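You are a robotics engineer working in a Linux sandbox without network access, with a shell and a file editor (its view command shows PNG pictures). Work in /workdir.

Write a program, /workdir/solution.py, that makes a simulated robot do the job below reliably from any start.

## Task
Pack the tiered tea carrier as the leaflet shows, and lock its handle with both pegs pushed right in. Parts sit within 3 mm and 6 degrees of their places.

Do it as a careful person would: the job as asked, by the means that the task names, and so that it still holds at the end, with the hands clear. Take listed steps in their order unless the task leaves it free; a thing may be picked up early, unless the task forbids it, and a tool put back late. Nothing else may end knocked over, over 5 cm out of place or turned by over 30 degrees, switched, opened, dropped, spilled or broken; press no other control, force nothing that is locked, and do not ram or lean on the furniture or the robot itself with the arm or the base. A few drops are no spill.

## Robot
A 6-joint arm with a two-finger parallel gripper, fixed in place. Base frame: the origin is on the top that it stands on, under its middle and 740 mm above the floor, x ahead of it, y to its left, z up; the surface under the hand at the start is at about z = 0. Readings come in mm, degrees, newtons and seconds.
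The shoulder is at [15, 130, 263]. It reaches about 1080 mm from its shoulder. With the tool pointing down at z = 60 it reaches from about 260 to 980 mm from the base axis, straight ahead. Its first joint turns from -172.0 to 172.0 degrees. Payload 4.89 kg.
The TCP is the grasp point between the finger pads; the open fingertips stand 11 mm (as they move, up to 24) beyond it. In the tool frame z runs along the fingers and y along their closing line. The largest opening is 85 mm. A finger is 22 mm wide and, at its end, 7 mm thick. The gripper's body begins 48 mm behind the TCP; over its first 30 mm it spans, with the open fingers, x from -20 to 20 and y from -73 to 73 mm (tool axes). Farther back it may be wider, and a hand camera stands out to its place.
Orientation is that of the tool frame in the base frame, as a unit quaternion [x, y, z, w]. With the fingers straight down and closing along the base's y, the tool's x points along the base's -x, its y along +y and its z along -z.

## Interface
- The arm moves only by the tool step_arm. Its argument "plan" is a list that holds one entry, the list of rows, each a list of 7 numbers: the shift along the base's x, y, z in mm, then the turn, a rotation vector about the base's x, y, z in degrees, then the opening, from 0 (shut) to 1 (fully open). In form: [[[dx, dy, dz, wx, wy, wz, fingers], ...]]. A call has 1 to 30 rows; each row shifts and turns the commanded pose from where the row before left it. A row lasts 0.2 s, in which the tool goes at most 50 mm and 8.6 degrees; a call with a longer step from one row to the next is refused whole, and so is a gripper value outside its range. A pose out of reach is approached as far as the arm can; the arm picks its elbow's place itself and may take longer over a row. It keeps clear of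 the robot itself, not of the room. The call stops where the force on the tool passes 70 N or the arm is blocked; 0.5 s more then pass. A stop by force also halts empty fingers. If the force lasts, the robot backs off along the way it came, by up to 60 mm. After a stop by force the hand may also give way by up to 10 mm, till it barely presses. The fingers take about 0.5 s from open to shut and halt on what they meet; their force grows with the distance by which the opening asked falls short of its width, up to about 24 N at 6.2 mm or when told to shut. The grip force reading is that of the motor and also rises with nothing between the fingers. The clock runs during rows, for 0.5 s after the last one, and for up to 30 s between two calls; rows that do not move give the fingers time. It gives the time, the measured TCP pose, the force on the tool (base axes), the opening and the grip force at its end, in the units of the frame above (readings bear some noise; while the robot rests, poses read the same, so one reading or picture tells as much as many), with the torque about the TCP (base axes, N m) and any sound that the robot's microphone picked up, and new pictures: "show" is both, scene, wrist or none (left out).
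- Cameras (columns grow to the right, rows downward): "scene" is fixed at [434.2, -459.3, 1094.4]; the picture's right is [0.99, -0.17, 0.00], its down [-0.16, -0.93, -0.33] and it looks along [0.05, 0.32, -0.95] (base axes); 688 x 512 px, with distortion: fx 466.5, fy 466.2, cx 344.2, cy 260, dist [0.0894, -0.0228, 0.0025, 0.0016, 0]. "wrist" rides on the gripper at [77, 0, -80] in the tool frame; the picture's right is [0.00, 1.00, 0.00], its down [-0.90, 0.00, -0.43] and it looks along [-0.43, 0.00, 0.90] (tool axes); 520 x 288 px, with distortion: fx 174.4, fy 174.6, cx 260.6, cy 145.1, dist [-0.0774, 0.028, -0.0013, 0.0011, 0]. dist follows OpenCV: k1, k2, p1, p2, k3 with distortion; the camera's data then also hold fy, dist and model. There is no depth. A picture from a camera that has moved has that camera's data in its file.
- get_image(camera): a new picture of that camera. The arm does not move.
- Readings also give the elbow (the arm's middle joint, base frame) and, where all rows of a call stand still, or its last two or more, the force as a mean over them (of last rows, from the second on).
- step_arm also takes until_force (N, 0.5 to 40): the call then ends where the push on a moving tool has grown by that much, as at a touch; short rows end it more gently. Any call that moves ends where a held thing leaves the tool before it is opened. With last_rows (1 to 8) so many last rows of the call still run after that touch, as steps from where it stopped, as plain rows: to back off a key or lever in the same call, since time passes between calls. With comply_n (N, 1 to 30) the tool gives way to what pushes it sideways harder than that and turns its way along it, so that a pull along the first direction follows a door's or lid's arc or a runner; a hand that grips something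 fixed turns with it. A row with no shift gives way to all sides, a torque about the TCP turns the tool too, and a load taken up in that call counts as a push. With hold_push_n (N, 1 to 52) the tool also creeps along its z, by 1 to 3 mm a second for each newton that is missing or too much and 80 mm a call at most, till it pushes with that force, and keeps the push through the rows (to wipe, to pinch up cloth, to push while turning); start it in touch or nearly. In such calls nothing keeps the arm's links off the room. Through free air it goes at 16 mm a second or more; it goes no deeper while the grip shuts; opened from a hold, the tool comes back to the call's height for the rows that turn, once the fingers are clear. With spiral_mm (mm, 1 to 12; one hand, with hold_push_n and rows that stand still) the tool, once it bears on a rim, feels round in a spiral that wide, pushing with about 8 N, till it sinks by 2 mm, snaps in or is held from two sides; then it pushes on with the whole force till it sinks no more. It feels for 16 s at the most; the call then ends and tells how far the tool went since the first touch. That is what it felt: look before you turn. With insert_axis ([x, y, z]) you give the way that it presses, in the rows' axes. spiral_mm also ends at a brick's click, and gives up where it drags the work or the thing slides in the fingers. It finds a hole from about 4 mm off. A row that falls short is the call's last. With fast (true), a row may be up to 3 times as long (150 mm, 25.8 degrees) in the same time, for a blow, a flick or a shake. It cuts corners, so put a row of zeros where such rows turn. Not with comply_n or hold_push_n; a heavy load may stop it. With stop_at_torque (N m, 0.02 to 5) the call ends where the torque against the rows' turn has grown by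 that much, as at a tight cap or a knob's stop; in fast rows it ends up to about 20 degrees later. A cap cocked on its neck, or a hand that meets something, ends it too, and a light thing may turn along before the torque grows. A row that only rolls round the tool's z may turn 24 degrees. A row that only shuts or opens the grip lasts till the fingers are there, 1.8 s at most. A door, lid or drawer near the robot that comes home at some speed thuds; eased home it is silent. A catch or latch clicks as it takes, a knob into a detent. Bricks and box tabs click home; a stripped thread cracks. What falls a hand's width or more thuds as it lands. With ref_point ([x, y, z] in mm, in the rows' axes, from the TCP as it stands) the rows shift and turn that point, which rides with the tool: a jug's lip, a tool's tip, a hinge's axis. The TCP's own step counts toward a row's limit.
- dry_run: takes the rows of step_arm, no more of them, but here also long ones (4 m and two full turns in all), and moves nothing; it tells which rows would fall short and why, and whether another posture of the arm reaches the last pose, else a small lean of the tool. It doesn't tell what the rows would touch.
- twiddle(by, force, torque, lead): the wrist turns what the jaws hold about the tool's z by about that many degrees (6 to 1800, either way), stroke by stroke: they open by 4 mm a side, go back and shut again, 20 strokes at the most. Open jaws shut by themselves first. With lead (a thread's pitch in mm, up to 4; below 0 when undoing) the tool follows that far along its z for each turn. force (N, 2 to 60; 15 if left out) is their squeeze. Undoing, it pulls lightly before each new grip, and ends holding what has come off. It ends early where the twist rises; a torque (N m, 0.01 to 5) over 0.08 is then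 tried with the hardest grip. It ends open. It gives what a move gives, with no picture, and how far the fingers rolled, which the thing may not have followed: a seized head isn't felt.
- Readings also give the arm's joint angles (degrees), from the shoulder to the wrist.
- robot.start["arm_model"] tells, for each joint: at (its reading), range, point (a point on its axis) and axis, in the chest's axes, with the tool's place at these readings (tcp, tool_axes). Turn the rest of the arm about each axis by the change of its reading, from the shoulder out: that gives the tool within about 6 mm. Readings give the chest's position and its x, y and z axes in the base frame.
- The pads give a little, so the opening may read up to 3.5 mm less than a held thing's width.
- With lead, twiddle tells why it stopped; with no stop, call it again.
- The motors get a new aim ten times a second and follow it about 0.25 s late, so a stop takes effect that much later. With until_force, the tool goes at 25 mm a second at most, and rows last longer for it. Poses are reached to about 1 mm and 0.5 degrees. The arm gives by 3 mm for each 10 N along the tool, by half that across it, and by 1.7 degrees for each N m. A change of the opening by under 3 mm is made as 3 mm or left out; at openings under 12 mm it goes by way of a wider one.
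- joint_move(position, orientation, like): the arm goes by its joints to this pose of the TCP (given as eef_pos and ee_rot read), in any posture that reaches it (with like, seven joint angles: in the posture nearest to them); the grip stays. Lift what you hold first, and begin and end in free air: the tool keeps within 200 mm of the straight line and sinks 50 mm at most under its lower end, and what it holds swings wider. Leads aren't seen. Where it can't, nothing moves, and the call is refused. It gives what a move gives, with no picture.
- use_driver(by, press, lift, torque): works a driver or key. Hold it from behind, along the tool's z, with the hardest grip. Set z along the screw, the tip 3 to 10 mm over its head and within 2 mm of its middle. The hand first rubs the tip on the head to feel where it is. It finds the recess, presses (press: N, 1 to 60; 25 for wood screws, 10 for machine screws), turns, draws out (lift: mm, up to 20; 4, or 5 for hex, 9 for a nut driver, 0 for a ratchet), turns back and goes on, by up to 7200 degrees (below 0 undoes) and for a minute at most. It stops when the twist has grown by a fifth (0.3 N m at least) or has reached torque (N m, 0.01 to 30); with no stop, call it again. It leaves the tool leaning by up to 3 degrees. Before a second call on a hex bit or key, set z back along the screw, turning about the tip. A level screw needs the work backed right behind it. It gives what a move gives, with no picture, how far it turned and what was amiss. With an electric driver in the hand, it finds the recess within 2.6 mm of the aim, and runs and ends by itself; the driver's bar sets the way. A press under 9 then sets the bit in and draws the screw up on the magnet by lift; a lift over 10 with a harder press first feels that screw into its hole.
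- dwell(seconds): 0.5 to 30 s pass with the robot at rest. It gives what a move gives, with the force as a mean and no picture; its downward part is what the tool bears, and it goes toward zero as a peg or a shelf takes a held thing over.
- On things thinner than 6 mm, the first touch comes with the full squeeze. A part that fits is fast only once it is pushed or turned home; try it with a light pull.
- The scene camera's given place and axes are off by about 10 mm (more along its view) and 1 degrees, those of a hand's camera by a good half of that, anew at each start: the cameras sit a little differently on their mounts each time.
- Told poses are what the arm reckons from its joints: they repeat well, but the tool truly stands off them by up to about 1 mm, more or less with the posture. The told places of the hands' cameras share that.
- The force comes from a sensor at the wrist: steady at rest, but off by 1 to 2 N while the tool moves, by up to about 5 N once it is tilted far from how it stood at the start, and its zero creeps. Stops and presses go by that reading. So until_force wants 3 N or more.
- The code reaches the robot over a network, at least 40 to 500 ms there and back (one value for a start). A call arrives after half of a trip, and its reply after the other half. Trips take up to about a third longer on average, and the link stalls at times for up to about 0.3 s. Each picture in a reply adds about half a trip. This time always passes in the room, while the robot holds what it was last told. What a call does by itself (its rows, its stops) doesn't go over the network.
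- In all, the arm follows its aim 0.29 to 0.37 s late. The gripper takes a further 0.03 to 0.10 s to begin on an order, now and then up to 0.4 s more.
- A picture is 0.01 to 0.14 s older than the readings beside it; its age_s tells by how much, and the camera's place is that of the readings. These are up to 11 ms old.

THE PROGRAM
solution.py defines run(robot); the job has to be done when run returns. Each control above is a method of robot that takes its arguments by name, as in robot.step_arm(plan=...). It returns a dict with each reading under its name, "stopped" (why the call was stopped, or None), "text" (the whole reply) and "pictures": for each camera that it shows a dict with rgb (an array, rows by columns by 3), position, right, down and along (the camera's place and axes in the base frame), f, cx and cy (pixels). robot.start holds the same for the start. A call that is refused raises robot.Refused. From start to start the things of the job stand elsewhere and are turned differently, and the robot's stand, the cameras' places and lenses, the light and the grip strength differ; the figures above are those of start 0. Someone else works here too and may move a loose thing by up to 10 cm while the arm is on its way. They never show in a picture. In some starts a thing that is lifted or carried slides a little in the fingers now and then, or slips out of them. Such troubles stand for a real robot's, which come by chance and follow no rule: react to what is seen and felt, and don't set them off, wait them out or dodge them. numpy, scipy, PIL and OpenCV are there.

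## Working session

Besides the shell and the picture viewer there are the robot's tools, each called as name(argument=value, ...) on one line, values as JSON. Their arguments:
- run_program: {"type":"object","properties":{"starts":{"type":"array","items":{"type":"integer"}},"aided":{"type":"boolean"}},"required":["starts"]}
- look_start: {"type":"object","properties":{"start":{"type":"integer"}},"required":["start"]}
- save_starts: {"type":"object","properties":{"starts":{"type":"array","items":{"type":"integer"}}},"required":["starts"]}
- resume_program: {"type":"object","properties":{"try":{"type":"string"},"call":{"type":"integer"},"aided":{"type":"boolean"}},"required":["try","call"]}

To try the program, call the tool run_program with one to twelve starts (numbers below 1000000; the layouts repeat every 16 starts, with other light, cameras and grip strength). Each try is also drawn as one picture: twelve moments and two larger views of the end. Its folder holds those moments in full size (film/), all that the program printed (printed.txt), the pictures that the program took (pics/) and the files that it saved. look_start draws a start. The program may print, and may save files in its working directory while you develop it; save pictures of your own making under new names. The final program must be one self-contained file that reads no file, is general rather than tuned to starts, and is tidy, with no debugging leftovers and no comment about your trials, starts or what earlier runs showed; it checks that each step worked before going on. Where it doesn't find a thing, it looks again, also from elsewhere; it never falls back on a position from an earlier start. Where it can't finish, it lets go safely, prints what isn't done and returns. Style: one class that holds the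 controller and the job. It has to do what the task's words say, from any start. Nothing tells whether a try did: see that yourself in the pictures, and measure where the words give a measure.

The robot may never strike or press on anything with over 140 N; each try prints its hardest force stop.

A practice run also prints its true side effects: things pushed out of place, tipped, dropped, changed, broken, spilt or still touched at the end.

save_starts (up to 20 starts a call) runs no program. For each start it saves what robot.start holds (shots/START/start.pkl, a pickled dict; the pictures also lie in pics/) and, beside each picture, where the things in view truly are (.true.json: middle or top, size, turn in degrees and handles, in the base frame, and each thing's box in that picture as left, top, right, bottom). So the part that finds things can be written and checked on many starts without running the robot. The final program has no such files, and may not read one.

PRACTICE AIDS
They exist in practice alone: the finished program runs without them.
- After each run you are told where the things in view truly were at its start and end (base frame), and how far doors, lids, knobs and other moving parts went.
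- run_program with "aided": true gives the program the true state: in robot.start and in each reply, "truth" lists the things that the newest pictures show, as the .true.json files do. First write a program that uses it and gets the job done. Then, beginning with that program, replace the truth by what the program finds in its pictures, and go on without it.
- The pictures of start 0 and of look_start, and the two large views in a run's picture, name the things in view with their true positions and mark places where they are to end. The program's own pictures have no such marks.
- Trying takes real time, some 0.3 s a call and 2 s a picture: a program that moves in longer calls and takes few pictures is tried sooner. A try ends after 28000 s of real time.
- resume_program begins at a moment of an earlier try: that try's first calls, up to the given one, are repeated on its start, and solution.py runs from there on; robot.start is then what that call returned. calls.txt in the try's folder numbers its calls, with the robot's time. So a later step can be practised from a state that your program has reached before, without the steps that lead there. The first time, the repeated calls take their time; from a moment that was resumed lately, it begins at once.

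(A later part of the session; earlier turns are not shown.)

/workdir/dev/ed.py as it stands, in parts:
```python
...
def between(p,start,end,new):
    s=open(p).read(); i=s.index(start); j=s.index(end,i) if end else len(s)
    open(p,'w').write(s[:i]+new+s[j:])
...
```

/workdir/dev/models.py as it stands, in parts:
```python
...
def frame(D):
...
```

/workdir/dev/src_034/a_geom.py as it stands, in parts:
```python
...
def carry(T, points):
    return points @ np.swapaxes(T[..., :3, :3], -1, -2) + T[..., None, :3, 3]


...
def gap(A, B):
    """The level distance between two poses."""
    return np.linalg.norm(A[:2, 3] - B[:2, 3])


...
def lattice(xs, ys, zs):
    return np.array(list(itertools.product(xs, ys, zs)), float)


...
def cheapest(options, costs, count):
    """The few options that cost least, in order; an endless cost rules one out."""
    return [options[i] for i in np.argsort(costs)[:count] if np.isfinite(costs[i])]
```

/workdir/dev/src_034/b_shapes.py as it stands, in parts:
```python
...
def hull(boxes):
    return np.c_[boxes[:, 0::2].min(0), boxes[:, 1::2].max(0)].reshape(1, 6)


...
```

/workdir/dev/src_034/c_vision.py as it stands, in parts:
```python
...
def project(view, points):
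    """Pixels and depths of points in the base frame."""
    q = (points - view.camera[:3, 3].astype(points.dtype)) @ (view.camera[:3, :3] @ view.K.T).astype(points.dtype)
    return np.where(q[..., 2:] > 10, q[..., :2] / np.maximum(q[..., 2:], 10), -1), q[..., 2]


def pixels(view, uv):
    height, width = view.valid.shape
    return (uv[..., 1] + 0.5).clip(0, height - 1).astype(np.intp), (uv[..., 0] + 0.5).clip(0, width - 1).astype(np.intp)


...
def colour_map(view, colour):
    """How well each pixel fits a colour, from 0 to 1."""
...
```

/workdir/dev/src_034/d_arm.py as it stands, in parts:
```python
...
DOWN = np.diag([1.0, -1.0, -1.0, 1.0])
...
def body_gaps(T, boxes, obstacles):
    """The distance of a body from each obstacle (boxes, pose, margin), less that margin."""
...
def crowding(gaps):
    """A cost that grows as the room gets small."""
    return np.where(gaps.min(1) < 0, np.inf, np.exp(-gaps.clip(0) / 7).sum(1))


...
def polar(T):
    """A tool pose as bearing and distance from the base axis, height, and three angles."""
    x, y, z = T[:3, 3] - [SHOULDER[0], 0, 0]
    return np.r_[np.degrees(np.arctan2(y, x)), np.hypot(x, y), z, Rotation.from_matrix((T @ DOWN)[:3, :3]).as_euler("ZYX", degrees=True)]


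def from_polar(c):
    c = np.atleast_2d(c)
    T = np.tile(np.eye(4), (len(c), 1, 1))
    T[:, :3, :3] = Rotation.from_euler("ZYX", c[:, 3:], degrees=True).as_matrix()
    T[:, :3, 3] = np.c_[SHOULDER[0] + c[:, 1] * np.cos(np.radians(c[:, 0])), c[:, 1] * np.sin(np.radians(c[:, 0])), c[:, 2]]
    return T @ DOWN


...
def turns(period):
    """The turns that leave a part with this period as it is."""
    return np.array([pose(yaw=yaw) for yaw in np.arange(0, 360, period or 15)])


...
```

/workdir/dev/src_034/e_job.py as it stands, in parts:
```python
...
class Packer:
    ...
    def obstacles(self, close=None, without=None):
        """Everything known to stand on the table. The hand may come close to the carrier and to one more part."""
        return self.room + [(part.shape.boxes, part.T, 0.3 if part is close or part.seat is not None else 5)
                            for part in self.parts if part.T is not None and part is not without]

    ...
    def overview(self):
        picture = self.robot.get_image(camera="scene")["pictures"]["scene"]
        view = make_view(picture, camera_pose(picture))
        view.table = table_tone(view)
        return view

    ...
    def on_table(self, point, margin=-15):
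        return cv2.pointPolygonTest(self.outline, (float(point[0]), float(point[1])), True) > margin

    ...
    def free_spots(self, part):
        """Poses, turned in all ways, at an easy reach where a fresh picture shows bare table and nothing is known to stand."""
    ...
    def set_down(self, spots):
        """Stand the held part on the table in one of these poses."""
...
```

```bash
cd /workdir; cat src/c_vision.py | sed -n 1,520p
```

```text
# ---------------------------------------------------------------- pictures

CAMERA_MOUNT = pose(76.84, 0, -80) @ pose(pitch=-25.43) @ pose(yaw=90)

# Ranges of log(red / green), log(blue / green) and log(brightness), less those of the table top.
COLOURS = {
    "table": ((-0.06, 0.06), (-0.2, 0.09), (-1.8, 0.7)),
    "dark": ((0.03, 0.5), (-0.5, 0.0), (-9, -0.3)),
    "white": ((0.045, 0.3), (-0.38, -0.04), (-1.6, 1.2)),
    "paper": ((0.08, 0.3), (-0.4, -0.09), (-0.5, 0.9)),
    "red": ((0.52, 9), (-1.0, 0.2), (-9, 9)),
    "tan": ((0.17, 0.6), (-0.9, -0.22), (-1.4, 0.7)),
    "gold": ((0.17, 0.48), (-1.0, -0.38), (-1.3, 0.7)),
    "yellow": ((0.17, 0.62), (-9, -0.42), (-1.4, 0.9)),
    "deep yellow": ((0.17, 0.62), (-9, -0.72), (-2.2, 0.9)),
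    "green": ((-9, 0.0), (-9, -0.16), (-2.0, 0.7)),
}
UNLIKE_GOLD = {"yellow": "deep yellow"}


def fingertip(opening):
    """How far the fingertips stand beyond the TCP."""
    return 24 - 13 * (opening / 85) ** 2


def camera_pose(picture):
    T = pose(*picture["position"])
    T[:3, :3] = Rotation.from_matrix(np.array([picture["right"], picture["down"], picture["along"]]).T).as_matrix()
    return T


def make_view(picture, camera):
    """A picture without distortion, with its camera's pose and the pixels that count."""
    K = np.array([[picture["f"], 0, picture["cx"]], [0, picture.get("fy", picture["f"]), picture["cy"]], [0, 0, 1.0]])
    height, width = picture["rgb"].shape[:2]
    u, v = cv2.initUndistortRectifyMap(K, np.array(picture.get("dist", [0] * 5), float), None, K, (width, height), cv2.CV_32FC1)
    rgb = cv2.remap(picture["rgb"].astype(np.float32), u, v, cv2.INTER_CUBIC, borderMode=cv2.BORDER_REPLICATE)
    rgb = cv2.GaussianBlur(rgb.clip(0, 255), (0, 0), 0.6)
    valid = ((u > 1) & (u < width - 2) & (v > 1) & (v < height - 2)).astype(np.uint8)
    valid[[0, -1]] = valid[:, [0, -1]] = 0
    log = np.log(rgb + 8)
    tone = np.dstack([log[..., 0] - log[..., 1], log[..., 2] - log[..., 1], log.mean(2)])
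    return SimpleNamespace(K=K, rgb=rgb, tone=tone, valid=valid, camera=camera, tool=None, table=None, maps={})


def project(view, points):
    """Pixels and depths of points in the base frame."""
    q = (points - view.camera[:3, 3].astype(points.dtype)) @ (view.camera[:3, :3] @ view.K.T).astype(points.dtype)
    return np.where(q[..., 2:] > 10, q[..., :2] / np.maximum(q[..., 2:], 10), -1), q[..., 2]


def pixels(view, uv):
    height, width = view.valid.shape
    return (uv[..., 1] + 0.5).clip(0, height - 1).astype(np.intp), (uv[..., 0] + 0.5).clip(0, width - 1).astype(np.intp)


def mask_hand(view, opening, margin):
    h, tip = opening / 2, fingertip(opening)
    pieces = [corners((-11, 11, h, h + 7, tip - 38, tip)), corners((-9, 9, h, h + 14, tip - 38, tip - 4)),
              np.array([(x, y, z) for x in (-15, 15) for y, z in ((h, tip - 37), (h + 30, tip - 37), (max(66, h + 34), -75), (h * 0.4, -70))]),
              corners((-20, 20, 0, 37, -80, -56))]
    hand = np.zeros_like(view.valid)
    for piece, side in itertools.product(pieces, (-1, 1)):
        ahead = carry(inv(view.camera) @ view.tool, piece * [1, side, 1]).clip([-np.inf, -np.inf, 11])
        uv = project(view, carry(view.camera, ahead))[0]
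        cv2.fillConvexPoly(hand, cv2.convexHull(uv.round().astype(np.int32)), 1)
    view.valid[cv2.dilate(hand, cv2.getStructuringElement(cv2.MORPH_ELLIPSE, (2 * margin + 1,) * 2)) > 0] = 0


def table_tone(view):
    """The table top is the bluest of the large bright areas."""
    tone = view.tone[view.valid > 0][::5]
    tone = tone[tone[:, 2] > np.percentile(tone[:, 2], 90) - 0.9]
    blue = tone[:, 1] - tone[:, 0]
    low, high = np.percentile(blue, [70, 90])
    return np.median(tone[(blue >= low) & (blue <= high)], axis=0)


def colour_map(view, colour):
    """How well each pixel fits a colour, from 0 to 1."""
    if colour not in view.maps:
        fit = np.ones(view.valid.shape, np.float32)
        for channel, ((low, high), soft) in enumerate(zip(COLOURS[colour], (0.05, 0.06, 0.4))):
            value = view.tone[..., channel] - view.table[channel]
            fit = np.minimum(fit, np.minimum(value - low, high - value) / soft + 0.5)
        view.maps[colour] = fit.clip(0, 1) * view.valid
    return view.maps[colour]


def blocked(points, eye, boxes, margin):
    """Which points are hidden from the eye by boxes that are grown by a margin."""
    ray = (eye - points)[:, None] + 1e-9
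    a, b = (boxes[:, 0::2] - margin - points[:, None]) / ray, (boxes[:, 1::2] + margin - points[:, None]) / ray
    return (np.minimum(a, b).max(2).clip(0) < np.maximum(a, b).min(2).clip(None, 1)).any(1)


# ---------------------------------------------------------------- finding a part by its colours

def colour_score(shape, view, places, yaw):
    """How much the picture looks like the part at each of these places, from 0 to 1."""
    turn = pose(yaw=yaw)[:3, :3].T.astype(np.float32)
    places = places.astype(np.float32)[:, None]
    total, seen, own = 0, 0, np.maximum.reduce([colour_map(view, UNLIKE_GOLD.get(colour, colour)) for colour, _ in shape.skin])
    for colour, points in shape.skin:
        at = pixels(view, project(view, places + points.astype(np.float32) @ turn)[0])
        total = total + colour_map(view, colour)[at].sum(1) / (view.valid[at].sum(1) + 0.5)
        seen = seen + view.valid[at].mean(1) / len(shape.skin)
    beside = places + shape.halo[:, :3].astype(np.float32) @ turn
    near_side = ((view.camera[:2, 3] - beside[..., :2]) * (shape.halo[:, 3:] @ turn[:2, :2])).sum(2) > 0
    beside[..., 2] = np.where(near_side, places[..., 2], beside[..., 2])
    at = pixels(view, project(view, beside)[0])
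    other = view.valid[at] - own[at]
    apart = np.where(places[..., 2] < 2, (other + colour_map(view, "table")[at]) / 2, other).sum(1) / (view.valid[at].sum(1) + 0.5)
    return total / len(shape.skin) * apart * (seen / 0.7).clip(0, 1)


def search(shape, view, centre, radius, count):
    """The best few distinct poses of a part that stands within a radius of a centre."""
    steps = np.arange(-(radius // shape.cell), radius // shape.cell + 1) * shape.cell
    places = np.stack(np.meshgrid(steps, steps, [0]), -1).reshape(-1, 3)
    places = (places[np.linalg.norm(places, axis=1) <= radius] + centre).astype(np.float32)
    at = pixels(view, project(view, places + np.float32([0, 0, shape.height]))[0])
    places = places[np.maximum.reduce([colour_map(view, colour)[at] for colour in shape.colours]) > (0.3 if radius > 50 else -1)]
    size = np.linalg.norm(shape.halo[:, :2], axis=1).max()
    at = pixels(view, project(view, places[:, None] + ring(size + 12, 12, 10).astype(np.float32))[0])
    places = places[(colour_map(view, "table")[at].sum(1) >= 0.33 * view.valid[at].sum(1)) | (centre[2] > 2)]
    if not len(places):
        return []
    yaws = np.arange(0, max(shape.period, 1), min(20, 700 / size))
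    scores = np.array([colour_score(shape, view, places, yaw) for yaw in yaws])
    best, found = scores.max(0), []
    while len(found) < count and best.max() > 0.3:
        i = best.argmax()
        near = places[i] + lattice(*[np.linspace(-1, 1, 5) * shape.cell] * 2, [0])
        turns = yaws[scores[:, i].argmax()] + np.linspace(-1, 1, 7 if shape.period else 1) * min(20, 700 / size)
        fine = np.array([colour_score(shape, view, near, yaw) for yaw in turns])
        weight = np.exp((fine - fine.max()) / 0.02)
        found.append(pose(*weight.sum(0) @ near / weight.sum(), weight.sum(1) @ turns / weight.sum()))
        best[np.linalg.norm(places - places[i], axis=1) < max(30, 0.5 * size)] = 0
    return found


# ---------------------------------------------------------------- fitting a part's edges

def match_edges(shape, T, view, reach, screens=()):
    """Look, up to reach pixels aside, for the picture's edge at each edge sample that is in view."""
    eye = carry(inv(T), view.camera[None, :3, 3])[0]
    edges = shape.edges
    sight = eye - edges[:, :3]
    front = np.c_[(edges[:, 6:9] * sight).sum(1), (edges[:, 9:12] * sight).sum(1)] > 0
    outline = front[:, 0] != front[:, 1]
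    points = carry(T, edges[:, :3])
    uv, depth = project(view, points)
    along = project(view, points + edges[:, 3:6] @ T[:3, :3].T)[0] - uv
    length = np.linalg.norm(along, axis=1)
    keep = (outline | (front[:, 0] & (edges[:, 12] != SMOOTH))) & (view.valid[pixels(view, uv)] > 0)
    keep &= length > 0.3 * view.K[0, 0] / np.maximum(depth, 10)
    keep[keep] = ~blocked(edges[keep, :3], eye, shape.boxes, -0.45)
    for boxes, S in screens:
        into = inv(S)
        keep[keep] = ~blocked(carry(into, points[keep]), carry(into, view.camera[None, :3, 3])[0], boxes, 0.7)
    edges, uv, outline, along = edges[keep], uv[keep], outline[keep], along[keep] / length[keep, None]
    normal = np.c_[along[:, 1], -along[:, 0]]

    apart = uv[None] - uv[:, None]
    rival = (np.abs(normal @ normal.T) > 0.9) & (np.abs((apart * normal[:, None]).sum(2)) < 2.6)
    rival &= (np.abs((apart * along[:, None]).sum(2)) < 5) & (outline[None] >= outline[:, None])
    rival &= np.linalg.norm(np.cross(edges[None, :, :3] - edges[:, None, :3], edges[:, None, 3:6]), axis=2) > 2.5
    keep = ~rival.any(1)
    edges, uv, outline, along, normal = edges[keep], uv[keep], outline[keep], along[keep], normal[keep]
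    if not len(uv):
        return None

    # Blur makes a thin bright rim look wider than it is.
    rim = edges[:, 12] == BRIGHT_RIM
    inward = ((project(view, carry(T, edges[:, :3] - 1.15 * edges[:, 9:12]))[0] - uv) * normal).sum(1)
    blur = (rim * (inward - np.sign(inward) * np.cbrt(np.abs(inward) ** 3 + 1.5)))[:, None] * normal

    offsets = np.arange(-reach - 1, reach + 1.01, 0.25)
    profile = 0
    for aside in (-1, 0, 1):
        grid = ((uv + blur)[:, None] + offsets[:, None] * normal[:, None] + aside * along[:, None]).astype(np.float32)
        profile = profile + cv2.remap(view.rgb, grid[..., 0], grid[..., 1], cv2.INTER_CUBIC, borderMode=cv2.BORDER_REPLICATE)
    change = (profile[:, 4:] - profile[:, :-4]) * 40 / np.exp(view.table[2])
    slope = np.linalg.norm(change, axis=2)
    slope[rim] = (np.sign(inward)[:, None] * (change @ [1.8, 0.5, -0.6]))[rim]
    inner, offsets = slope[:, 2:-2], offsets[4:-4]
    merit = ((inner >= slope[:, 1:-3]) & (inner > slope[:, 3:-1])) * inner.clip(0, 50) * np.exp(-(offsets / reach) ** 2)
    i, rows = merit.argmax(1), np.arange(len(uv))
    before, peak, after = slope[rows, i], slope[rows, i + 2], slope[rows, i + 4]
    offset = offsets[i] + 0.5 * np.clip(0.5 * (before - after) / np.minimum(before - 2 * peak + after, -1e-6), -1, 1)
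    hit = (merit.max(1) > 0) & (peak > 7)
    weight = hit * (peak / 30).clip(0, 1) * np.where(outline | rim, 1, 0.6)
    return SimpleNamespace(points=edges[:, :3], pixel=uv + offset[:, None] * normal, normal=normal, weight=weight,
                           heading=edges[:, 3:6] ** 2, outline=outline | rim, close=hit & (np.abs(offset) < 0.9))


def edge_rows(match, T, view, scale):
    """Weighted misfits in pixels, and how they change with a step of the part and of the camera."""
    points = carry(T, match.points)
    uv, depth = project(view, points)
    misfit = ((uv - match.pixel) * match.normal).sum(1)
    pull = np.c_[match.normal, -(match.normal * uv).sum(1)] @ view.K / depth.clip(10)[:, None]
    on_part = pull @ view.camera[:3, :3].T @ T[:3, :3]
    weight = (match.weight / np.sqrt(1 + (misfit / scale) ** 2))[:, None]
    return (weight[:, 0] * misfit, weight * np.c_[on_part, np.cross(match.points, on_part)],
            -weight * np.c_[pull, np.cross(carry(inv(view.camera), points), pull)])


ON_TABLE, PERCHED = (30, 30, 0.01, 0.01, 0.01, 20), (5, 5, 2, 3, 3, 5)


def firmness(spread):
    return np.diag(0.7 / np.r_[spread[:3], np.radians(spread[3:])])


def fit_edges(shape, T, views, spread=ON_TABLE, reach=3.0, screens=()):
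    """Refine a pose. spread: how far it may be off along and about its own axes; screens: what may hide
    the part. Gives the pose, the share of the outline that fits and the number of its samples."""
    prior = firmness(spread if shape.period else (*spread[:5], 0.001))
    start, step, matches = T, np.zeros(6), []
    for span in (reach, reach, (reach + 1.5) / 2, 1.75, 1.5, 1.5):
        matches = [(m, view) for view in views if (m := match_edges(shape, T, view, span, screens))]
        for _ in range(3 * bool(matches)):
            rows = [edge_rows(m, T, view, span / 4) for m, view in matches]
            A = np.vstack([r[1] for r in rows] + [prior])
            step = step - np.linalg.lstsq(A, np.concatenate([r[0] for r in rows] + [prior @ step]), rcond=None)[0]
            T = start @ twist(step)
    count = sum((m.heading[m.outline].sum(0) for m, _ in matches), np.zeros(3))
    close = sum((m.heading[m.outline & m.close].sum(0) for m, _ in matches), np.zeros(3))
    share = close.sum() / (count.sum() + 3)
    return SimpleNamespace(shape=shape, T=T, share=(share + ((close + 3 * share) / (count + 3))[:2].min()) / 2, count=count.sum(), matches=matches)


def search_edges(shape, T, view, screens, count):
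    """Rough poses within a hand's width of T: those at which most of the outline falls on edges that run the same way."""
    across, down = (cv2.Sobel(cv2.GaussianBlur(view.rgb, (0, 0), 0.8), cv2.CV_32F, dx, 1 - dx) / np.exp(view.table[2]) for dx in (1, 0))
    slopes = np.array([np.linalg.norm(np.cos(a) * down - np.sin(a) * across, axis=2) for a in np.radians(range(0, 180, 15))])
    lines = (2 * slopes - 0.3).clip(0, 1) * (slopes > 0.95 * slopes.max(0)) * view.valid
    lines = uniform_filter(lines, (1, 3, 3))
    shifts, options, scores = lattice(*[range(-110, 111, 5)] * 2, [0]), [], []
    for turned in (T @ pose(yaw=yaw) for yaw in range(-90, 90, 3)):
        if match := match_edges(shape, turned, view, 1, screens):
            normal, points = match.normal[match.outline], carry(turned, match.points[match.outline])
            heading = np.round(np.degrees(np.arctan2(normal[:, 0], -normal[:, 1])) / 15).astype(int) % 12
            at = pixels(view, project(view, np.float32(shifts[:, None] + points))[0])
            scores += list(lines[(heading, *at)].sum(1) / (view.valid[at].sum(1) + 0.3 * len(points) + 10))
            options += [(turned, shift) for shift in shifts]
    return [pose(*shift) @ turned for turned, shift in cheapest(options, -np.array(scores), count)]


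def calibrate(fits, views, mount):
    """Find the hand camera's true mount from parts on the table that several pictures show.
    fits: for each part its shape, its pose and its edges matched in those pictures."""
    prior = np.zeros((6 + 6 * len(fits),) * 2)
    prior[:6, :6] = firmness((8, 8, 8, 0.8, 0.8, 0.8))
    for i in range(6, len(prior), 6):
        prior[i:i + 6, i:i + 6] = firmness((100, 100, 0.1, 0.03, 0.03, 100))
    starts = [fit.T for fit in fits]
    step = np.r_[untwist(inv(CAMERA_MOUNT) @ mount), np.zeros(6 * len(fits))]
    for reach in (2.5, 2.0, 1.5, 1.5, 0):
        for scale in (4 * reach, reach, 0.5, 0.4) if reach else ():
            A, b = [prior], [prior @ step]
            for i, fit in enumerate(fits):
                for match, view in fit.matches:
                    misfit, by_part, by_camera = edge_rows(match, fit.T, view, scale)
                    A.append(np.c_[by_camera, np.zeros((len(misfit), 6 * i)), by_part, np.zeros((len(misfit), 6 * (len(fits) - i - 1)))])
                    b.append(misfit)
            step = step - np.linalg.lstsq(np.vstack(A), np.concatenate(b), rcond=None)[0]
            mount = CAMERA_MOUNT @ twist(step[:6])
            for view in views:
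                view.camera = view.tool @ mount
            for fit, start, own in zip(fits, starts, step[6:].reshape(-1, 6)):
                fit.T = start @ twist(own)
        for fit in fits if reach else ():
            fit.matches = [(m, view) for _, view in fit.matches if (m := match_edges(fit.shape, fit.T, view, reach))]
    return mount


# ---------------------------------------------------------------- telling a part from other things

def goldness(views, T, points):
    """High on a tier's gold inlay, low in its red pockets even where they glare."""
    at = [(view, pixels(view, project(view, carry(T, points))[0])) for view in views]
    return -np.concatenate([view.tone[p][view.valid[p] > 0, :2].sum(1) for view, p in at] + [[0]]).mean()


def judge(kind, T, views, screens=()):
    """Fit a part to all the pictures that show it, and rate how well both outline and colours agree."""
    shape, spread = SHAPES[kind], ON_TABLE if T[2, 3] < 2 and tilt_of(T) < 1 else PERCHED
    views = [view for view in views if shown(shape, T, view) > 0.55]
    fit = fit_edges(shape, T, views, spread, screens=screens)
    if 0.3 < fit.share < 0.65:
        others = [fit_edges(shape, fit.T @ pose(*shift), views, spread, screens=screens) for shift in ring(5, 4)]
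        fit = max([fit] + others, key=lambda other: other.share + 0.1 * (other is fit))
    scores = sorted(colour_score(shape, view, fit.T[None, :3, 3], yaw_of(fit.T))[0] for view in views)
    fit.quality = fit.share * (np.mean(scores[len(scores) // 3:] or [0]) if tilt_of(T) < 15 else 0.5)
    if "tier" in kind and tilt_of(T) < 15:
        two = goldness(views, fit.T, lattice((-24, 24), (-8, 0, 8), [12])) < goldness(views, fit.T, lattice((-2, 2), (-8, 0, 8), [12]))
        fit.quality *= two == (kind == "caddy tier")
    return fit


def shown(shape, T, view):
    """The share of a part that lies in the usable area of a picture."""
    return view.valid[pixels(view, project(view, carry(T, shape.edges[::5, :3]))[0])].mean()


def best_guess(kind, views, centre, radius):
    """The rough pose of a big part, from the one picture that shows it best."""
    shape, best, most = SHAPES[kind], None, 0.4
    for view in views:
        for T in search(shape, view, centre, radius, 2):
            fit = fit_edges(shape, T, [view])
            quality = fit.share * colour_score(shape, view, fit.T[None, :3, 3], yaw_of(fit.T))[0] * shown(shape, fit.T, view)
            if quality > most:
                best, most = fit.T, quality
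        if most > 0.62:
            break
    return best


def table_outline(views):
    """The hull of the largest patch of the table's plane that looks like the table top."""
    steps = np.arange(-1400, 1400, 14, dtype=np.float32)
    grid = np.dstack([*np.meshgrid(steps, steps), np.zeros((len(steps),) * 2, np.float32)])
    at = [(view, pixels(view, project(view, grid)[0])) for view in views]
    votes = sum(colour_map(view, "table")[p] - 0.5 * view.valid[p] for view, p in at)
    patches = cv2.connectedComponents(cv2.morphologyEx((votes > 0.3).astype(np.uint8), cv2.MORPH_OPEN, np.ones((3, 3), np.uint8)))[1]
    return cv2.convexHull(np.ascontiguousarray(grid[patches == np.bincount(patches.ravel())[1:].argmax() + 1, :2]))


def find_leaflet(views, centre, radius):
    """The pose of the leaning board: paper all over, table before it, no paper beside or above it."""
    def on_board(xs, ups):
        return lattice(xs, ups, [0]) @ np.array([[1, 0, 0], [0, 0.451, 0.892], [0, 0, 0]]) - [0, 67, 0]

    inside, across = (12, 80, 150, 220, 285), (-198, -100, 0, 100, 198)
    probes = [("paper", 1, on_board(across, inside)), ("paper", 1, on_board(across, [12])), ("paper", 1, on_board(across[::4], inside)),
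              ("paper", 0, on_board([-225], inside)), ("paper", 0, on_board([225], inside)), ("paper", 0, on_board(across, [315])),
              ("table", 1, lattice(across, [-82], [0]))]

    def rate(places, yaw, probes):
        score = 1
        for colour, wanted, points in probes:
            points = (places[:, None] + carry(pose(yaw=yaw), points)).astype(np.float32)
            at = [(view, pixels(view, project(view, points)[0])) for view in views]
            good = sum((view.valid[p] * (1 - wanted) + (2 * wanted - 1) * colour_map(view, colour)[p]).sum(1) for view, p in at)
            score = score * (good + 0.3) / (sum(view.valid[p].sum(1) for view, p in at) + 1)
        return score

    places = centre + lattice(*[np.arange(-radius, radius + 1, 16)] * 2, [0])
    if radius > 100:
        places = places[rate(places, 0, [("paper", 1, ring(20, 4, 110)), ("paper", 1, ring(20, 4, 150))]) > 0.25]
    yaws = np.arange(0, 360, 6)
    for cell, least in ((8, 0.01), (4, 0.04), (2, 0.06)):
        scores = np.array([rate(places, yaw, probes) for yaw in yaws]).reshape(len(yaws), -1)
        if scores.max(initial=0) < least:
            return None
        i, j = np.unravel_index(scores.argmax(), scores.shape)
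        best = pose(*places[j], yaws[i])
        places, yaws = places[j] + lattice(*[np.arange(-3, 4) * cell] * 2, [0]), yaws[i] + np.arange(-3, 4) * cell / 4
    return best


# ---------------------------------------------------------------- a part that has fallen

def silhouette(view, lumps):
    """The pixels that convex lumps, given by their corners in the base frame, take up."""
    image = np.zeros_like(view.valid)
    for uv, depth in zip(*project(view, lumps)):
        if depth.min() > 10:
            cv2.fillConvexPoly(image, cv2.convexHull((16 * uv).astype(np.int32)), 1, shift=4)
    return image


def before_table(view, outline):
    """The pixels whose lines of sight end on the table."""
    rays = np.c_[outline[:, 0], np.zeros(len(outline))] - view.camera[:3, 3]
    sides = np.cross(np.roll(rays, -1, axis=0), rays)
    sides *= np.sign(sides[0] @ rays.mean(0))
    rows, columns = np.ogrid[:view.valid.shape[0], :view.valid.shape[1]]
    return np.all([a * columns + b * rows + c > 0 for a, b, c in sides @ view.camera[:3, :3] @ inv(view.K)], axis=0)


def make_mask(kind, view, known):
    """Which pixels have a part's colours (tint), and which could belong to it (solid): on the bare table, all that isn't table.
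    known: the table's outline and the lumps of other things, the small ones first; those with the part's colours don't count."""
    tint = np.maximum.reduce([colour_map(view, colour) for colour in SHAPES[kind].colours])
    distinct = np.maximum.reduce([colour_map(view, UNLIKE_GOLD.get(colour, colour)) for colour in SHAPES[kind].colours])
    solid, valid = 1 - colour_map(view, "table"), view.valid * before_table(view, known.outline)
    for lumps in known.things:
        area = cv2.dilate(silhouette(view, lumps), np.ones((5, 5), np.uint8)) * valid > 0
        solid[area] = tint[area] = distinct[area]
        valid[area] = tint[area].sum() < 0.3 * area.sum()
    return SimpleNamespace(K=view.K, camera=view.camera, valid=valid, tint=tint * valid, solid=solid * valid)


def locate(shape, masks, known, place, radius, count):
    """The few spots round a place where the pictures agree best on a lump of the part's colour and size
    that rests on the table or on a known thing."""
    cell, reach = shape.size / 5, shape.size + 5
    steps = np.arange(-radius - shape.size, radius + shape.size, cell)
    grid = (np.stack(np.meshgrid(steps, steps, np.arange(0, 200, cell)), -1) + [*place[:2], 0]).astype(np.float32)
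    at = [(mask, pixels(mask, project(mask, grid)[0])) for mask in masks]
    tint = np.mean([np.where(mask.valid[p], mask.tint[p], 0.6) for mask, p in at], axis=0)
    solid = np.min([np.where(mask.valid[p], mask.solid[p], 0.6) for mask, p in at], axis=0)
    filled = tint * solid * (sum(mask.valid[p] for mask, p in at) > 1)
    score = uniform_filter(filled, 5) * (1 - uniform_filter(tint, (13, 13, 1))) ** 2
    grid, score, spots = grid[score > 0.06].astype(float), score[score > 0.06], []
    support = grid[:, 2]
    for lump in itertools.chain(*known.things):
        support = np.minimum(support, np.linalg.norm(grid - grid.clip(lump.min(0), lump.max(0)), axis=1))
    score *= (support < reach) & (np.linalg.norm(grid[:, :2] - place[:2], axis=1) < radius)
    while len(spots) < count and score.any():
        spots.append(grid[score.argmax()])
        score[np.linalg.norm((grid - spots[-1]) * [1, 1, 0.3], axis=1) < 1.5 * shape.size] = 0
    return spots


def close_up(mask, point, radius):
    """The piece of a mask round a point, at a set size."""
    uv, depth = project(mask, point[None])
    zoom = 64 * max(depth[0], 10) / (mask.K[0, 0] * radius)
    A = np.c_[zoom * np.eye(2), 64 - zoom * uv[0]]
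    solid, valid = (cv2.warpAffine(image, A, (128, 128)) for image in (mask.solid, mask.valid))
    return SimpleNamespace(K=np.r_[A, [[0, 0, 1]]] @ mask.K, camera=mask.camera, valid=valid, solid=solid * valid)


def overlap(shape, T, masks):
    """How well a part's silhouette agrees with some close-ups, from 0 to 1."""
    both, either = 0, 100
    for mask in masks:
        inside = silhouette(mask, carry(T, shape.lumps))
        around = cv2.dilate(inside, np.ones((13, 13), np.uint8)) - inside
        both += cv2.mean(mask.solid, inside)[0] * cv2.countNonZero(inside)
        either += cv2.countNonZero(inside * mask.valid) + cv2.mean(mask.solid, around)[0] * cv2.countNonZero(around)
    return both / either


def fit_silhouette(shape, T, masks):
    """Refine a rough pose in all six ways. A level pose is preferred, and none may reach into the table."""
    scale = np.r_[np.full(3, shape.size / 6), 0.15, 0.15, 0.15 * bool(shape.period)]

    def moved(step):
        return T @ about(shape.middle, twist(step * scale))

    def cost(step):
        S = moved(step)
        return (0.04 * tilt_of(S) - 0.5 * min(carry(S, shape.lumps)[..., 2].min(), 0)) / shape.size - overlap(shape, S, masks)

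    step = np.zeros(6)
    for reach in (1.5, -1.5, 1, -0.5):
        best = minimize(cost, step, method="Nelder-Mead", options={"initial_simplex": step + reach * np.eye(7, 6), "maxfev": 120})
        step = best.x
    return moved(step), -best.fun


def level_pose(shape, middle, yaw):
    """A level pose with the part's middle at a point, or standing on the table if it is about that low."""
    T = pose(*middle, yaw) @ pose(*-shape.middle)
    T[2, 3] *= T[2, 3] > 2.5
    return T


def middle_of(shape, T):
    return carry(T, shape.middle[None])[0]


def levelled(shape, T):
    return level_pose(shape, middle_of(shape, T), yaw_of(T))


def band(views, T):
    """How clearly a line runs round a caddy where its lid should end."""
    total = 0
    for view in views:
        sight = view.camera[:3, 3] - carry(T, ring(23.7, 72, 16))
        facing = (ring(1, 72) @ T[:3, :3].T * sight).sum(1) / np.linalg.norm(sight, axis=1)
        uv = np.float32([project(view, carry(T, ring(23.7, 72, z)))[0] for z in np.arange(18, 28.1, 0.5)])
        tone = uniform_filter(cv2.remap(view.tone, uv[..., 0], uv[..., 1], cv2.INTER_CUBIC), (1, 5, 1), mode="wrap")
        ridge = np.linalg.norm(2 * tone[5:-5] - tone[:-10] - tone[10:], axis=2)
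        total += (ridge * (facing - 0.3).clip(0) * view.valid[pixels(view, uv[10])]).sum(1).max()
    return total


def rough_poses(shape, spot, slant, masks, count):
    """The few turns of a slanted part at a spot that suit some close-ups best, each also turned end for end."""
    poses = [level_pose(shape, spot, yaw) @ about(shape.middle, slant) for yaw in range(0, 360 if shape.period else 1, 15)]
    poses = [pose(z=-min(carry(T, shape.lumps)[..., 2].min(), 0)) @ T for T in poses]
    poses = cheapest(poses, [-overlap(shape, T, masks) for T in poses], count)
    return [T @ about(shape.middle, pose(yaw=turn)) for T in poses for turn in range(0, shape.period or 1, 180)]


def find_lie(kind, views, known, place):
    """How a part lies near a place that several pictures show from different sides, with a rating of how well that fits them.
    A big part may also lean on something, and its edges tell more than its silhouette."""
    masks = [make_mask(kind, view, known) for view in views]
    spot = (locate(SHAPES[kind], masks, known, place, 50, 1) or [place])[0]
    masks, fits, big = [close_up(mask, spot, 2 * SHAPES[kind].size) for mask in masks], [], SHAPES[kind].period == 180
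    guesses = [(lie, pose(), 1) for lie in [kind, *LIES] if lie == kind or lie.startswith(kind + " ")]
    for lie, slant, count in guesses + big * [(kind, slant, 4) for slant in (pose(roll=35), pose(roll=65), pose(pitch=50))]:
        shape, own = SHAPES[lie], own_frame(lie)
        for T in rough_poses(shape, spot, slant, masks, count):
            T, rating = fit_silhouette(shape, T, masks)
            starts = [T @ own] + ([levelled(shape, T) @ own, fit_edges(SHAPES[kind], T @ own, views, (8,) * 6, 9).T] if big else [])
            edges = max((fit_edges(SHAPES[kind], start, views, (3, 3, 3, 4, 4, 4)) for start in starts), key=lambda fit: fit.share)
            rating += (edges.share - rating) * (0.6 if big else 0.3)
            fits.append(SimpleNamespace(lie=lie, T=edges.T @ inv(own) if edges.share > 0.5 else T, rating=rating))
    best = max(fits, key=lambda fit: fit.rating + 0.05 * (big and fit.lie == kind))
    if kind.endswith("caddy"):
        other = {kind: kind + " upside down", kind + " upside down": kind}.get(best.lie, best.lie)
        ends = [(best.lie, best.T), (other, best.T @ pose(yaw=180))]
        best.lie, best.T = max(ends, key=lambda end: band(views, end[1] @ own_frame(end[0])) * (1.15 if end[0] == kind else 1))
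    return best
```

```bash
cd /workdir; cat dev/t46.py; ls runs/035_start22/film runs/035_start22/pics | head -30; sed -n 124,170p runs/035_start28/log.txt | cut -c1-170
```

```text
from sv import *
exec(open('/workdir/src/e_job.py').read())
def mk(s):
    p=Packer(SimpleNamespace(start=s['reply'])); p.mount,p.table,p.outline,p.leaflet,p.room=s['mount'],s['table'],s['outline'],s['leaflet'],s['room']
    for q,(k,T,seat) in zip(p.parts,s['parts']): lay(q,k,T); q.seat=seat
    return p
if __name__=='__main__':
    S=load('026_start45'); ims=[]
    for call in (191,229,362):
        i=[i for i,s in enumerate(S) if 'examine' in s and s['call']==call][0]
        kind,n,place,_=S[i]['examine']
        p=mk(S[i]); part=[q for q in p.parts if q.kind=='handle'][0]
        views=[vw(s) for s in S[i-2:i+1]]
        f=find_lie('handle',views,p.surroundings(part),place)
        masks=[close_up(make_mask('handle',v,p.surroundings(part)),place,2*SHAPES['handle'].size) for v in views]
        print(call,f.lie,round(f.rating,2),round(overlap(SHAPES[f.lie],f.T,masks),2),round(fit_edges(SHAPES['handle'],f.T@own_frame(f.lie),views,(.01,)*6).share,2),SHAPES['handle'].size)
        for m in masks:
            im=np.dstack([m.solid*255,silhouette(m,carry(f.T,SHAPES[f.lie].lumps))*200,(1-m.valid)*120]).astype(np.uint8)
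            ims.append(cv2.resize(im,None,fx=2.5,fy=2.5,interpolation=cv2.INTER_NEAREST))
    sheet(ims,3)
runs/035_start22/film:
00_0s.png
01_79s.png
02_184s.png
03_300s.png
04_589s.png
05_882s.png
06_1212s.png
07_1484s.png
08_2044s.png
09_2501s.png
10_3014s.png
11_3241s.png

runs/035_start22/pics:
000_scene.json
000_scene.png
000_wrist.json
000_wrist.png
002_wrist.json
002_wrist.png
004_wrist.json
004_wrist.png
007_wrist.json
007_wrist.png
009_wrist.json
009_wrist.png
012_wrist.json
012_wrist.png
015_wrist.json
[279] DROPPED lid 82 192
[279] TROUBLE the lid slipped out of the fingers
[294]  EXAM lid 4 r0.45 tilt 31 z 320 | true tilt 177 z 16 err (-315 111 318)
[294] TROUBLE there is no clear way
[298]  EXAM lid 3 r0.42 tilt 66 z 322 | true tilt 177 z 16 err (-466 205 313)
[319]  EXAM lid 4 r0.78 tilt 4 z 12 | true tilt 177 z 16 err (1 1 12)
[319] hunted lid (700 -241 12 -81 4)
[320] GRASP lid 20 ('(-21 683 53 99 -5 -3)', 1) cpu 0.1 t 836.0
[321]  track lid False False False
[333]  EXAM lid 4 r0.85 tilt 4 z 12 | true tilt 177 z 16 err (1 1 11)
[333] hunted lid (701 -241 12 -81 4)
[334] GRASP lid 20 ('(-20 681 52 -82 -10 3)', 1) cpu 0.1 t 877.1
[336]  track lid False False False
[349]  EXAM lid 4 r0.29 tilt 20 z 17 | true tilt 177 z 16 err (178 150 15)
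[355]  EXAM lid 4 r0.83 tilt 3 z 12 | true tilt 177 z 16 err (1 1 11)
[355] hunted lid (701 -241 12 -81 3)
[356] GRASP lid 20 ('(-20 684 52 9 5 -2)', 1) cpu 0.1 t 950.5
[357]  track lid False False False
[371]  EXAM lid 4 r0.87 tilt 4 z 12 | true tilt 177 z 16 err (1 1 12)
[371] hunted lid (701 -241 12 -81 4)
[372] GRASP lid 20 ('(-21 684 52 159 -4 0)', 1) cpu 0.1 t 1002.2
[373]  track lid False False False
[386]  EXAM lid 4 r0.37 tilt 81 z 53 | true tilt 177 z 16 err (186 104 39)
[392]  EXAM lid 4 r0.86 tilt 4 z 12 | true tilt 177 z 16 err (1 1 12)
[392] hunted lid (701 -241 12 99 4)
[393] GRASP lid 20 ('(-21 684 52 129 -5 -1)', 1) cpu 0.1 t 1073.8
[394]  track lid False False False
[407]  EXAM lid 4 r0.81 tilt 4 z 12 | true tilt 177 z 16 err (1 2 11)
[407] hunted lid (701 -241 12 99 4)
[408] GRASP lid 20 ('(-21 684 52 -51 4 1)', 1) cpu 0.1 t 1116.9
[410]  track lid False False False
[423]  EXAM lid 4 r0.29 tilt 81 z 54 | true tilt 177 z 16 err (149 148 40)
[474]  EXAM lid 4 r0.82 tilt 4 z 12 | true tilt 177 z 16 err (1 2 11)
[474] hunted lid (700 -241 12 99 4)
[475] GRASP lid 20 ('(-21 680 52 39 -9 -4)', 1) cpu 0.3 t 1335.8
[476]  track lid False False False
[488]  EXAM lid 4 r0.83 tilt 4 z 12 | true tilt 177 z 16 err (1 1 12)
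[488] hunted lid (701 -242 12 99 4)
[489] GRASP lid 20 ('(-21 682 52 69 -8 -4)', 1) cpu 0.2 t 1383.5
[490]  track lid False False False
[490] TROUBLE the lid can't be taken up
[494]  track peg False False False
[506]  EXAM peg upside down 4 r0.63 tilt 180 z 74 | true tilt 0 z 10 err (259 -40 74)
[513]  EXAM peg on its left side 4 r0.69 tilt 90 z 109 | true tilt 0 z 10 err (295 7 107)
[520]  EXAM peg on end 4 r0.43 tilt 91 z 13 | true tilt 0 z 10 err (238 -10 25)
[532]  EXAM lid 4 r0.20 tilt 76 z 59 | true tilt 177 z 16 err (15 343 47)
[538]  EXAM lid 4 r0.87 tilt 4 z 12 | true tilt 177 z 16 err (1 1 12)
```

```bash
cd /workdir; export OMP_NUM_THREADS=1; python3 - <<'E'
import glob,cv2,numpy as np
ims=[]
for s in (22,24,28):
    f=sorted(glob.glob(f'runs/035_start{s}/film/*.png'))[-1]; im=cv2.imread(f); print(f,im.shape); ims.append(cv2.resize(im,(660,int(660*im.shape[0]/im.shape[1]))))
cv2.imwrite('v/a.png',np.hstack(ims))
E
grep EXAM runs/035_start22/log.txt | grep lid | head -8 | cut -c1-120;  grep EXAM runs/035_start24/log.txt | grep lid | head -8| cut -c1-120
```

```text
runs/035_start22/film/11_3241s.png (400, 640, 3)
runs/035_start24/film/11_2865s.png (400, 640, 3)
runs/035_start28/film/11_4649s.png (400, 640, 3)
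[276]  EXAM lid 4 r0.51 tilt 76 z 53 | true tilt 90 z 55 err (-20 -1 1)
[282]  EXAM lid 4 r0.76 tilt 91 z 55 | true tilt 90 z 55 err (-0 -1 -0)
[305]  EXAM lid 4 r0.50 tilt 3 z 98 | true tilt 180 z 16 err (-266 -52 97)
[311]  EXAM lid 4 r0.36 tilt 11 z 94 | true tilt 180 z 16 err (-264 -37 93)
[325]  EXAM lid 4 r0.86 tilt 0 z 12 | true tilt 180 z 16 err (-0 -0 12)
[337]  EXAM lid 4 r0.84 tilt 0 z 12 | true tilt 180 z 16 err (0 -0 12)
[343]  EXAM lid 4 r0.45 tilt 53 z 72 | true tilt 180 z 16 err (184 168 65)
[347]  EXAM lid 3 r0.45 tilt 55 z 75 | true tilt 180 z 16 err (183 166 68)
[298]  EXAM lid 4 r0.58 tilt 4 z 14 | true tilt 180 z 16 err (8 34 14)
[304]  EXAM lid 4 r0.82 tilt 1 z 12 | true tilt 180 z 16 err (-1 -1 11)
[311]  EXAM lid 4 r0.35 tilt 67 z 88 | true tilt 180 z 16 err (90 242 78)
[323]  EXAM lid 4 r0.85 tilt 2 z 11 | true tilt 180 z 16 err (2 -0 10)
[329]  EXAM lid 4 r0.35 tilt 72 z 84 | true tilt 180 z 16 err (93 238 72)
[335]  EXAM lid 4 r0.87 tilt 0 z 12 | true tilt 180 z 16 err (0 -0 11)
[348]  EXAM lid 4 r0.86 tilt 0 z 12 | true tilt 180 z 16 err (0 -0 11)
[367]  EXAM lid 4 r0.84 tilt 0 z 12 | true tilt 180 z 16 err (-0 -0 12)
```

View /workdir/v/a.png

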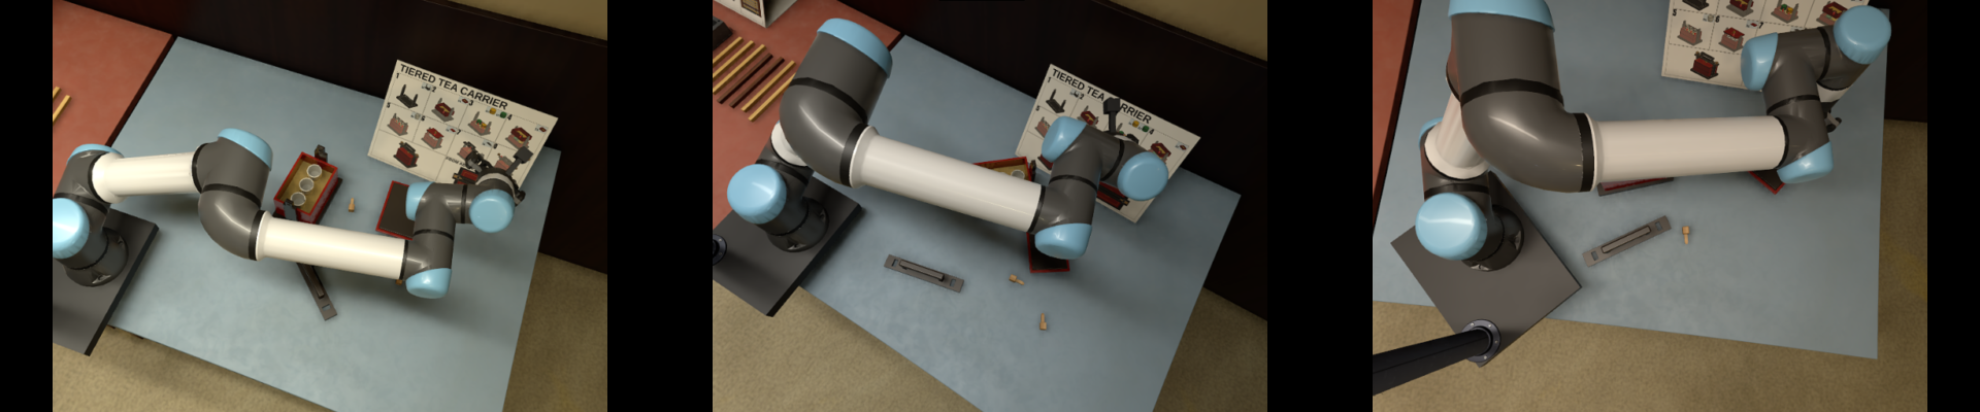

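```bash
cd /workdir; cat > /tmp/e1.py <<'E'
exec(open('/workdir/dev/ed.py').read())
between(J,'    def free_spots(self, part):','    def set_down(self, spots):','''    def free_spots(self, part):
        """Poses on the table, turned in all ways, that are clear of all that is known; best where a fresh picture shows it bare."""
        bearing, box, view, spots = polar(self.frame.T)[0], hull(part.shape.boxes), self.overview(), []
        places = from_polar([(bearing + aside, radius, 0, 0, 0, 0) for aside in range(-90, 91, 5) for radius in range(400, 761, 40)]) @ DOWN
        patch = lattice(*[np.linspace(low - 40, high + 40, 4) for low, high in box.reshape(3, 2)[:2]], [0])
        for turn in turns(30):
            poses = np.array([T for T in places @ turn if all(self.on_table(point, 0) for point in carry(T, patch))]).reshape(-1, 4, 4)
            bare = colour_map(view, "table")[pixels(view, project(view, carry(poses, patch))[0])].mean(1)
            room = body_gaps(poses, box, self.obstacles(without=part)).min(1, keepdims=True) - 10
            spots += cheapest(poses, 6 * (crowding(room / 4) - bare) + [gap(T, self.frame.T) / 100 for T in poses], 12)[::3]
        if not spots:
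            raise RuntimeError(f"there is no room for the {part.kind}")
        return np.array(spots)

''')
E
python3 /tmp/e1.py; cat dev/ed.py; grep -n "def free_spots" -A18 src/e_job.py | head -24; sed -n 143,160p runs/035_start31/log.txt | cut -c1-150;  sed -n 165,190p runs/035_start16/log.txt | cut -c1-150; sed -n 10,22p runs/035_start25/log.txt | cut -c1-150; sed -n 146,160p runs/035_start30/log.txt | cut -c1-150
```

```text
def edit(p, pairs):
    s=open(p).read()
    for a,b in pairs:
        assert s.count(a)==1,(p,s.count(a),a[:70])
        s=s.replace(a,b)
    open(p,'w').write(s)
def between(p,start,end,new):
    s=open(p).read(); i=s.index(start); j=s.index(end,i) if end else len(s)
    open(p,'w').write(s[:i]+new+s[j:])
G,B,V,A,J,T=['/workdir/'+x for x in ('src/a_geom.py','src/b_shapes.py','src/c_vision.py','src/d_arm.py','src/e_job.py','dev/tail.py')]
510:    def free_spots(self, part):
511-        """Poses on the table, turned in all ways, that are clear of all that is known; best where a fresh picture shows it bare."""
512-        bearing, box, view, spots = polar(self.frame.T)[0], hull(part.shape.boxes), self.overview(), []
513-        places = from_polar([(bearing + aside, radius, 0, 0, 0, 0) for aside in range(-90, 91, 5) for radius in range(400, 761, 40)]) @ DOWN
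514-        patch = lattice(*[np.linspace(low - 40, high + 40, 4) for low, high in box.reshape(3, 2)[:2]], [0])
515-        for turn in turns(30):
516-            poses = np.array([T for T in places @ turn if all(self.on_table(point, 0) for point in carry(T, patch))]).reshape(-1, 4, 4)
517-            bare = colour_map(view, "table")[pixels(view, project(view, carry(poses, patch))[0])].mean(1)
518-            room = body_gaps(poses, box, self.obstacles(without=part)).min(1, keepdims=True) - 10
519-            spots += cheapest(poses, 6 * (crowding(room / 4) - bare) + [gap(T, self.frame.T) / 100 for T in poses], 12)[::3]
520-        if not spots:
521-            raise RuntimeError(f"there is no room for the {part.kind}")
522-        return np.array(spots)
523-
524-    def set_down(self, spots):
525-        """Stand the held part on the table in one of these poses."""
526-        part = self.held.part
527-        targets = cheapest(spots, self.put_costs(part, spots @ inv(self.held.T)), 8)
528-        number, path = self.way_to([self.aim(target, 45 * UP) for target in targets])
[317] DROPPED handle 131 192
[317] TROUBLE the handle slipped out of the fingers
[321]  track peg True (0.5 0.2 -1.1) 0.63
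[333]  EXAM handle 4 r0.73 tilt 101 z 19 | true tilt 103 z 15 err (1 0 -0)
[333] hunted handle (275 194 19 137 101)
[333] GRASP handle 17.7 None cpu 0.1 t 972.8
[334] GRASP handle 17.7 None cpu 0.2 t 972.8
[334] GRASP handle 20 None cpu 0.1 t 972.8
[334] GRASP handle 20 None cpu 0.1 t 972.8
[334] TROUBLE there is no way to hold the handle
[338]  track peg True (0.1 0.5 3.7) 0.74
[350]  EXAM handle on its side 4 r0.77 tilt 102 z -0 | true tilt 103 z 15 err (1 0 -1)
[350] hunted handle on its side (293 212 -0 -133 0)
[351] TROUBLE there is no room for the handle
[354] TROUBLE there is no room for the handle
[355] TROUBLE there is no room for the handle
[356] TROUBLE there is no room for the handle
[357] TROUBLE there is no room for the handle
[296] DROPPED side (765 -222 110)
[296] TROUBLE the handle slipped out of the fingers
[297]   dry: would fall short: row 1 (row 1: joint 3 at its end (1 is at the shoulder); short by 80.0 mm and 0.0 degrees; no clear posture reaches the
[298]   dry: would fall short: row 1 (row 1: joint 3 at its end (1 is at the shoulder); short by 20.0 mm and 0.0 degrees; another posture of the arm r
[312]  EXAM handle 4 r0.77 tilt 102 z 20 | true tilt 103 z 15 err (-1 1 -1)
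[312] hunted handle (724 -131 20 -149 102)
[312] GRASP handle 17.7 None cpu 0.1 t 780.0
[313] TROUBLE there is no room for the handle
[317]  track handle True (-0.1 -0.3 0.0) 0.44
[317]  track peg True (-0.8 -0.3 8.6) 0.65
[317] GRASP handle 17.7 None cpu 0.0 t 816.8
[318] TROUBLE there is no room for the handle
[322]  track handle False False False
[334]  EXAM handle 4 r0.78 tilt 102 z 20 | true tilt 103 z 15 err (-1 0 -0)
[334] GRASP handle 17.7 None cpu 0.1 t 850.0
[335] TROUBLE there is no room for the handle
[339]  track handle True (-0.4 0.2 -0.2) 0.45
[339] GRASP handle 17.7 None cpu 0.1 t 888.3
[340] GRASP handle 17.7 None cpu 0.3 t 888.3
[340] GRASP handle 20 None cpu 0.2 t 888.3
[340] GRASP handle 20 None cpu 0.2 t 888.3
[340] TROUBLE there is no way to hold the handle
[344]  track peg True (1.6 -0.3 -4.0) 0.63
[356]  EXAM handle 4 r0.75 tilt 102 z 19 | true tilt 103 z 15 err (-1 1 -1)
[356] hunted handle (724 -131 19 -149 102)
[356] GRASP handle 17.7 None cpu 0.0 t 921.1
[33]   stop: None [('heard', 'thud')] (-0.4 -0.4 0.1) 36.0
[33] DROPPED caddy tier 92 192
[33] TROUBLE the caddy tier slipped out of the fingers
[37]  track cup True (0.3 0.5 -0.0) 0.83
[37]  track peg True (-0.5 -0.3 3.4) 0.75
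[49]  EXAM caddy tier 4 r0.82 tilt 12 z 7 | true tilt 12 z 34 err (0 -0 -2)
[49] hunted caddy tier (662 -77 7 153 12)
[49] GRASP caddy tier 6 None cpu 8.4 t 194.8
[50] TROUBLE there is no room for the caddy tier
[54]  track caddy tier True (-0.9 0.5 0.3) 0.78
[54]  track peg False False False
[56] GRASP caddy tier 6 None cpu 10.4 t 231.1
[57] TROUBLE there is no room for the caddy tier
[295] DROPPED side (638 -211 112)
[295] TROUBLE the handle slipped out of the fingers
[299] hunted handle (675 -150 -0 143 0)
[300] GRASP handle 17.7 ('(-14 633 50 143 -0 -0)', 1) cpu 0.1 t 772.8
[301]  track handle True (0.2 -0.8 0.0) 0.54
[302]  track handle True (-0.9 0.7 -0.0) 0.63
[304]  closed 17.6 (0.6 -0.4 0.2) 0.51/139
[307]   stop: stopped in row 14: the held thing left the tool; the commanded pose is [] (-0.1 -1.2 -0.7) 0.0
[307] TROUBLE the handle slipped out of the fingers
[322]  EXAM handle 4 r0.73 tilt 102 z 21 | true tilt 103 z 15 err (1 1 0)
[322] hunted handle (586 -203 21 -80 102)
[322] GRASP handle 17.7 None cpu 0.1 t 818.7
[323] TROUBLE there is no room for the handle
[327]  track handle True (0.1 0.2 0.1) 0.45
[327]  track peg True (-1.8 -0.1 -0.8) 0.78
```

```bash
cd /workdir; for r in 022 024 025 026; do for d in runs/${r}_start*; do grep -H "slipped out" $d/log.txt; done; done 2>/dev/null | sed 's/.*TROUBLE the //; s/ slipped.*//' | sort | uniq -c; ls runs | sed 's/_.*//' | uniq -c | tail -18; cat dev/hook_big.py
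```

```text
      8 caddy tier
      5 cup
      6 cup tier
      5 green caddy
      8 handle
      6 lid
     13 peg
      3 yellow caddy
      6 018
      6 019
      6 020
     12 021
      6 022
      1 023
      1 024
      1 025
     12 026
      1 027
      8 028
      1 029
      1 030
      1 031
      1 032
      1 033
      1 034
     10 035
import collections
_rng=np.random.default_rng(); _n=collections.Counter()
_bring=Packer.bring
def _drop_bring(self,seat,shift):
    part=self.held.part; k=part.kind
    if not is_big(part) or _n[k]>=(3 if k=='handle' else 2): return _bring(self,seat,shift)
    _n[k]+=1
    if k=='handle' and _n[k]>1:
        goals=[]
        for _ in range(400):
            a=_rng.uniform(0,6.3); r=_rng.uniform(130,260); p=self.frame.T[:3,3]+[r*np.cos(a),r*np.sin(a),_rng.uniform(45,70)]
            g=pose(*p,_rng.uniform(0,360),0,_rng.choice([-60,60]))@inv(self.held.T)
            if 400<polar(g)[1]<720 and clearances(g[None],*self.outfit()).min()>5 and clearances(g[None],OPEN,self.obstacles(without=part)).min()>3: goals.append(g)
        self.move(self.way_to(goals[:12])[1]); self.opening=OPEN
        self.reply=self.robot.step_arm(plan=[self.rows(np.array([self.tool()]*3+[self.tool()@pose(z=-20*i) for i in (1,2,3)]))],show='none'); L('DROPPED side',_f(self.tool()[:3,3],0)); self.lose()
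    seats=seat@turns(part.shape.period); seats=cheapest(seats,self.put_costs(part,self.frame.T@seats@inv(self.held.T)),6)
    if not seats: return _bring(self,seat,shift)
    path=self.way_to([self.aim(self.frame.T@s,shift) for s in seats])[1]
    i=int(_rng.integers(3,len(path))); rows=np.array(self.rows(np.r_[path,[path[-1]]*3][:i+3])); rows[i:,6]=min(1,(part.grips.width+30)/OPEN); rows=rows.tolist()
    if len(rows)>30: self.reply=self.robot.step_arm(plan=[rows[:-30][:30]],show='none'); rows=rows[-30:]
    self.reply=self.robot.step_arm(plan=[rows],show='none'); self.opening=rows[-1][6]*OPEN
    L('DROPPED',k,round(gap(path[i]@self.held.T,self.frame.T)),round((path[i]@self.held.T)[2,3])); self.lose()
Packer.bring=_drop_bring
```

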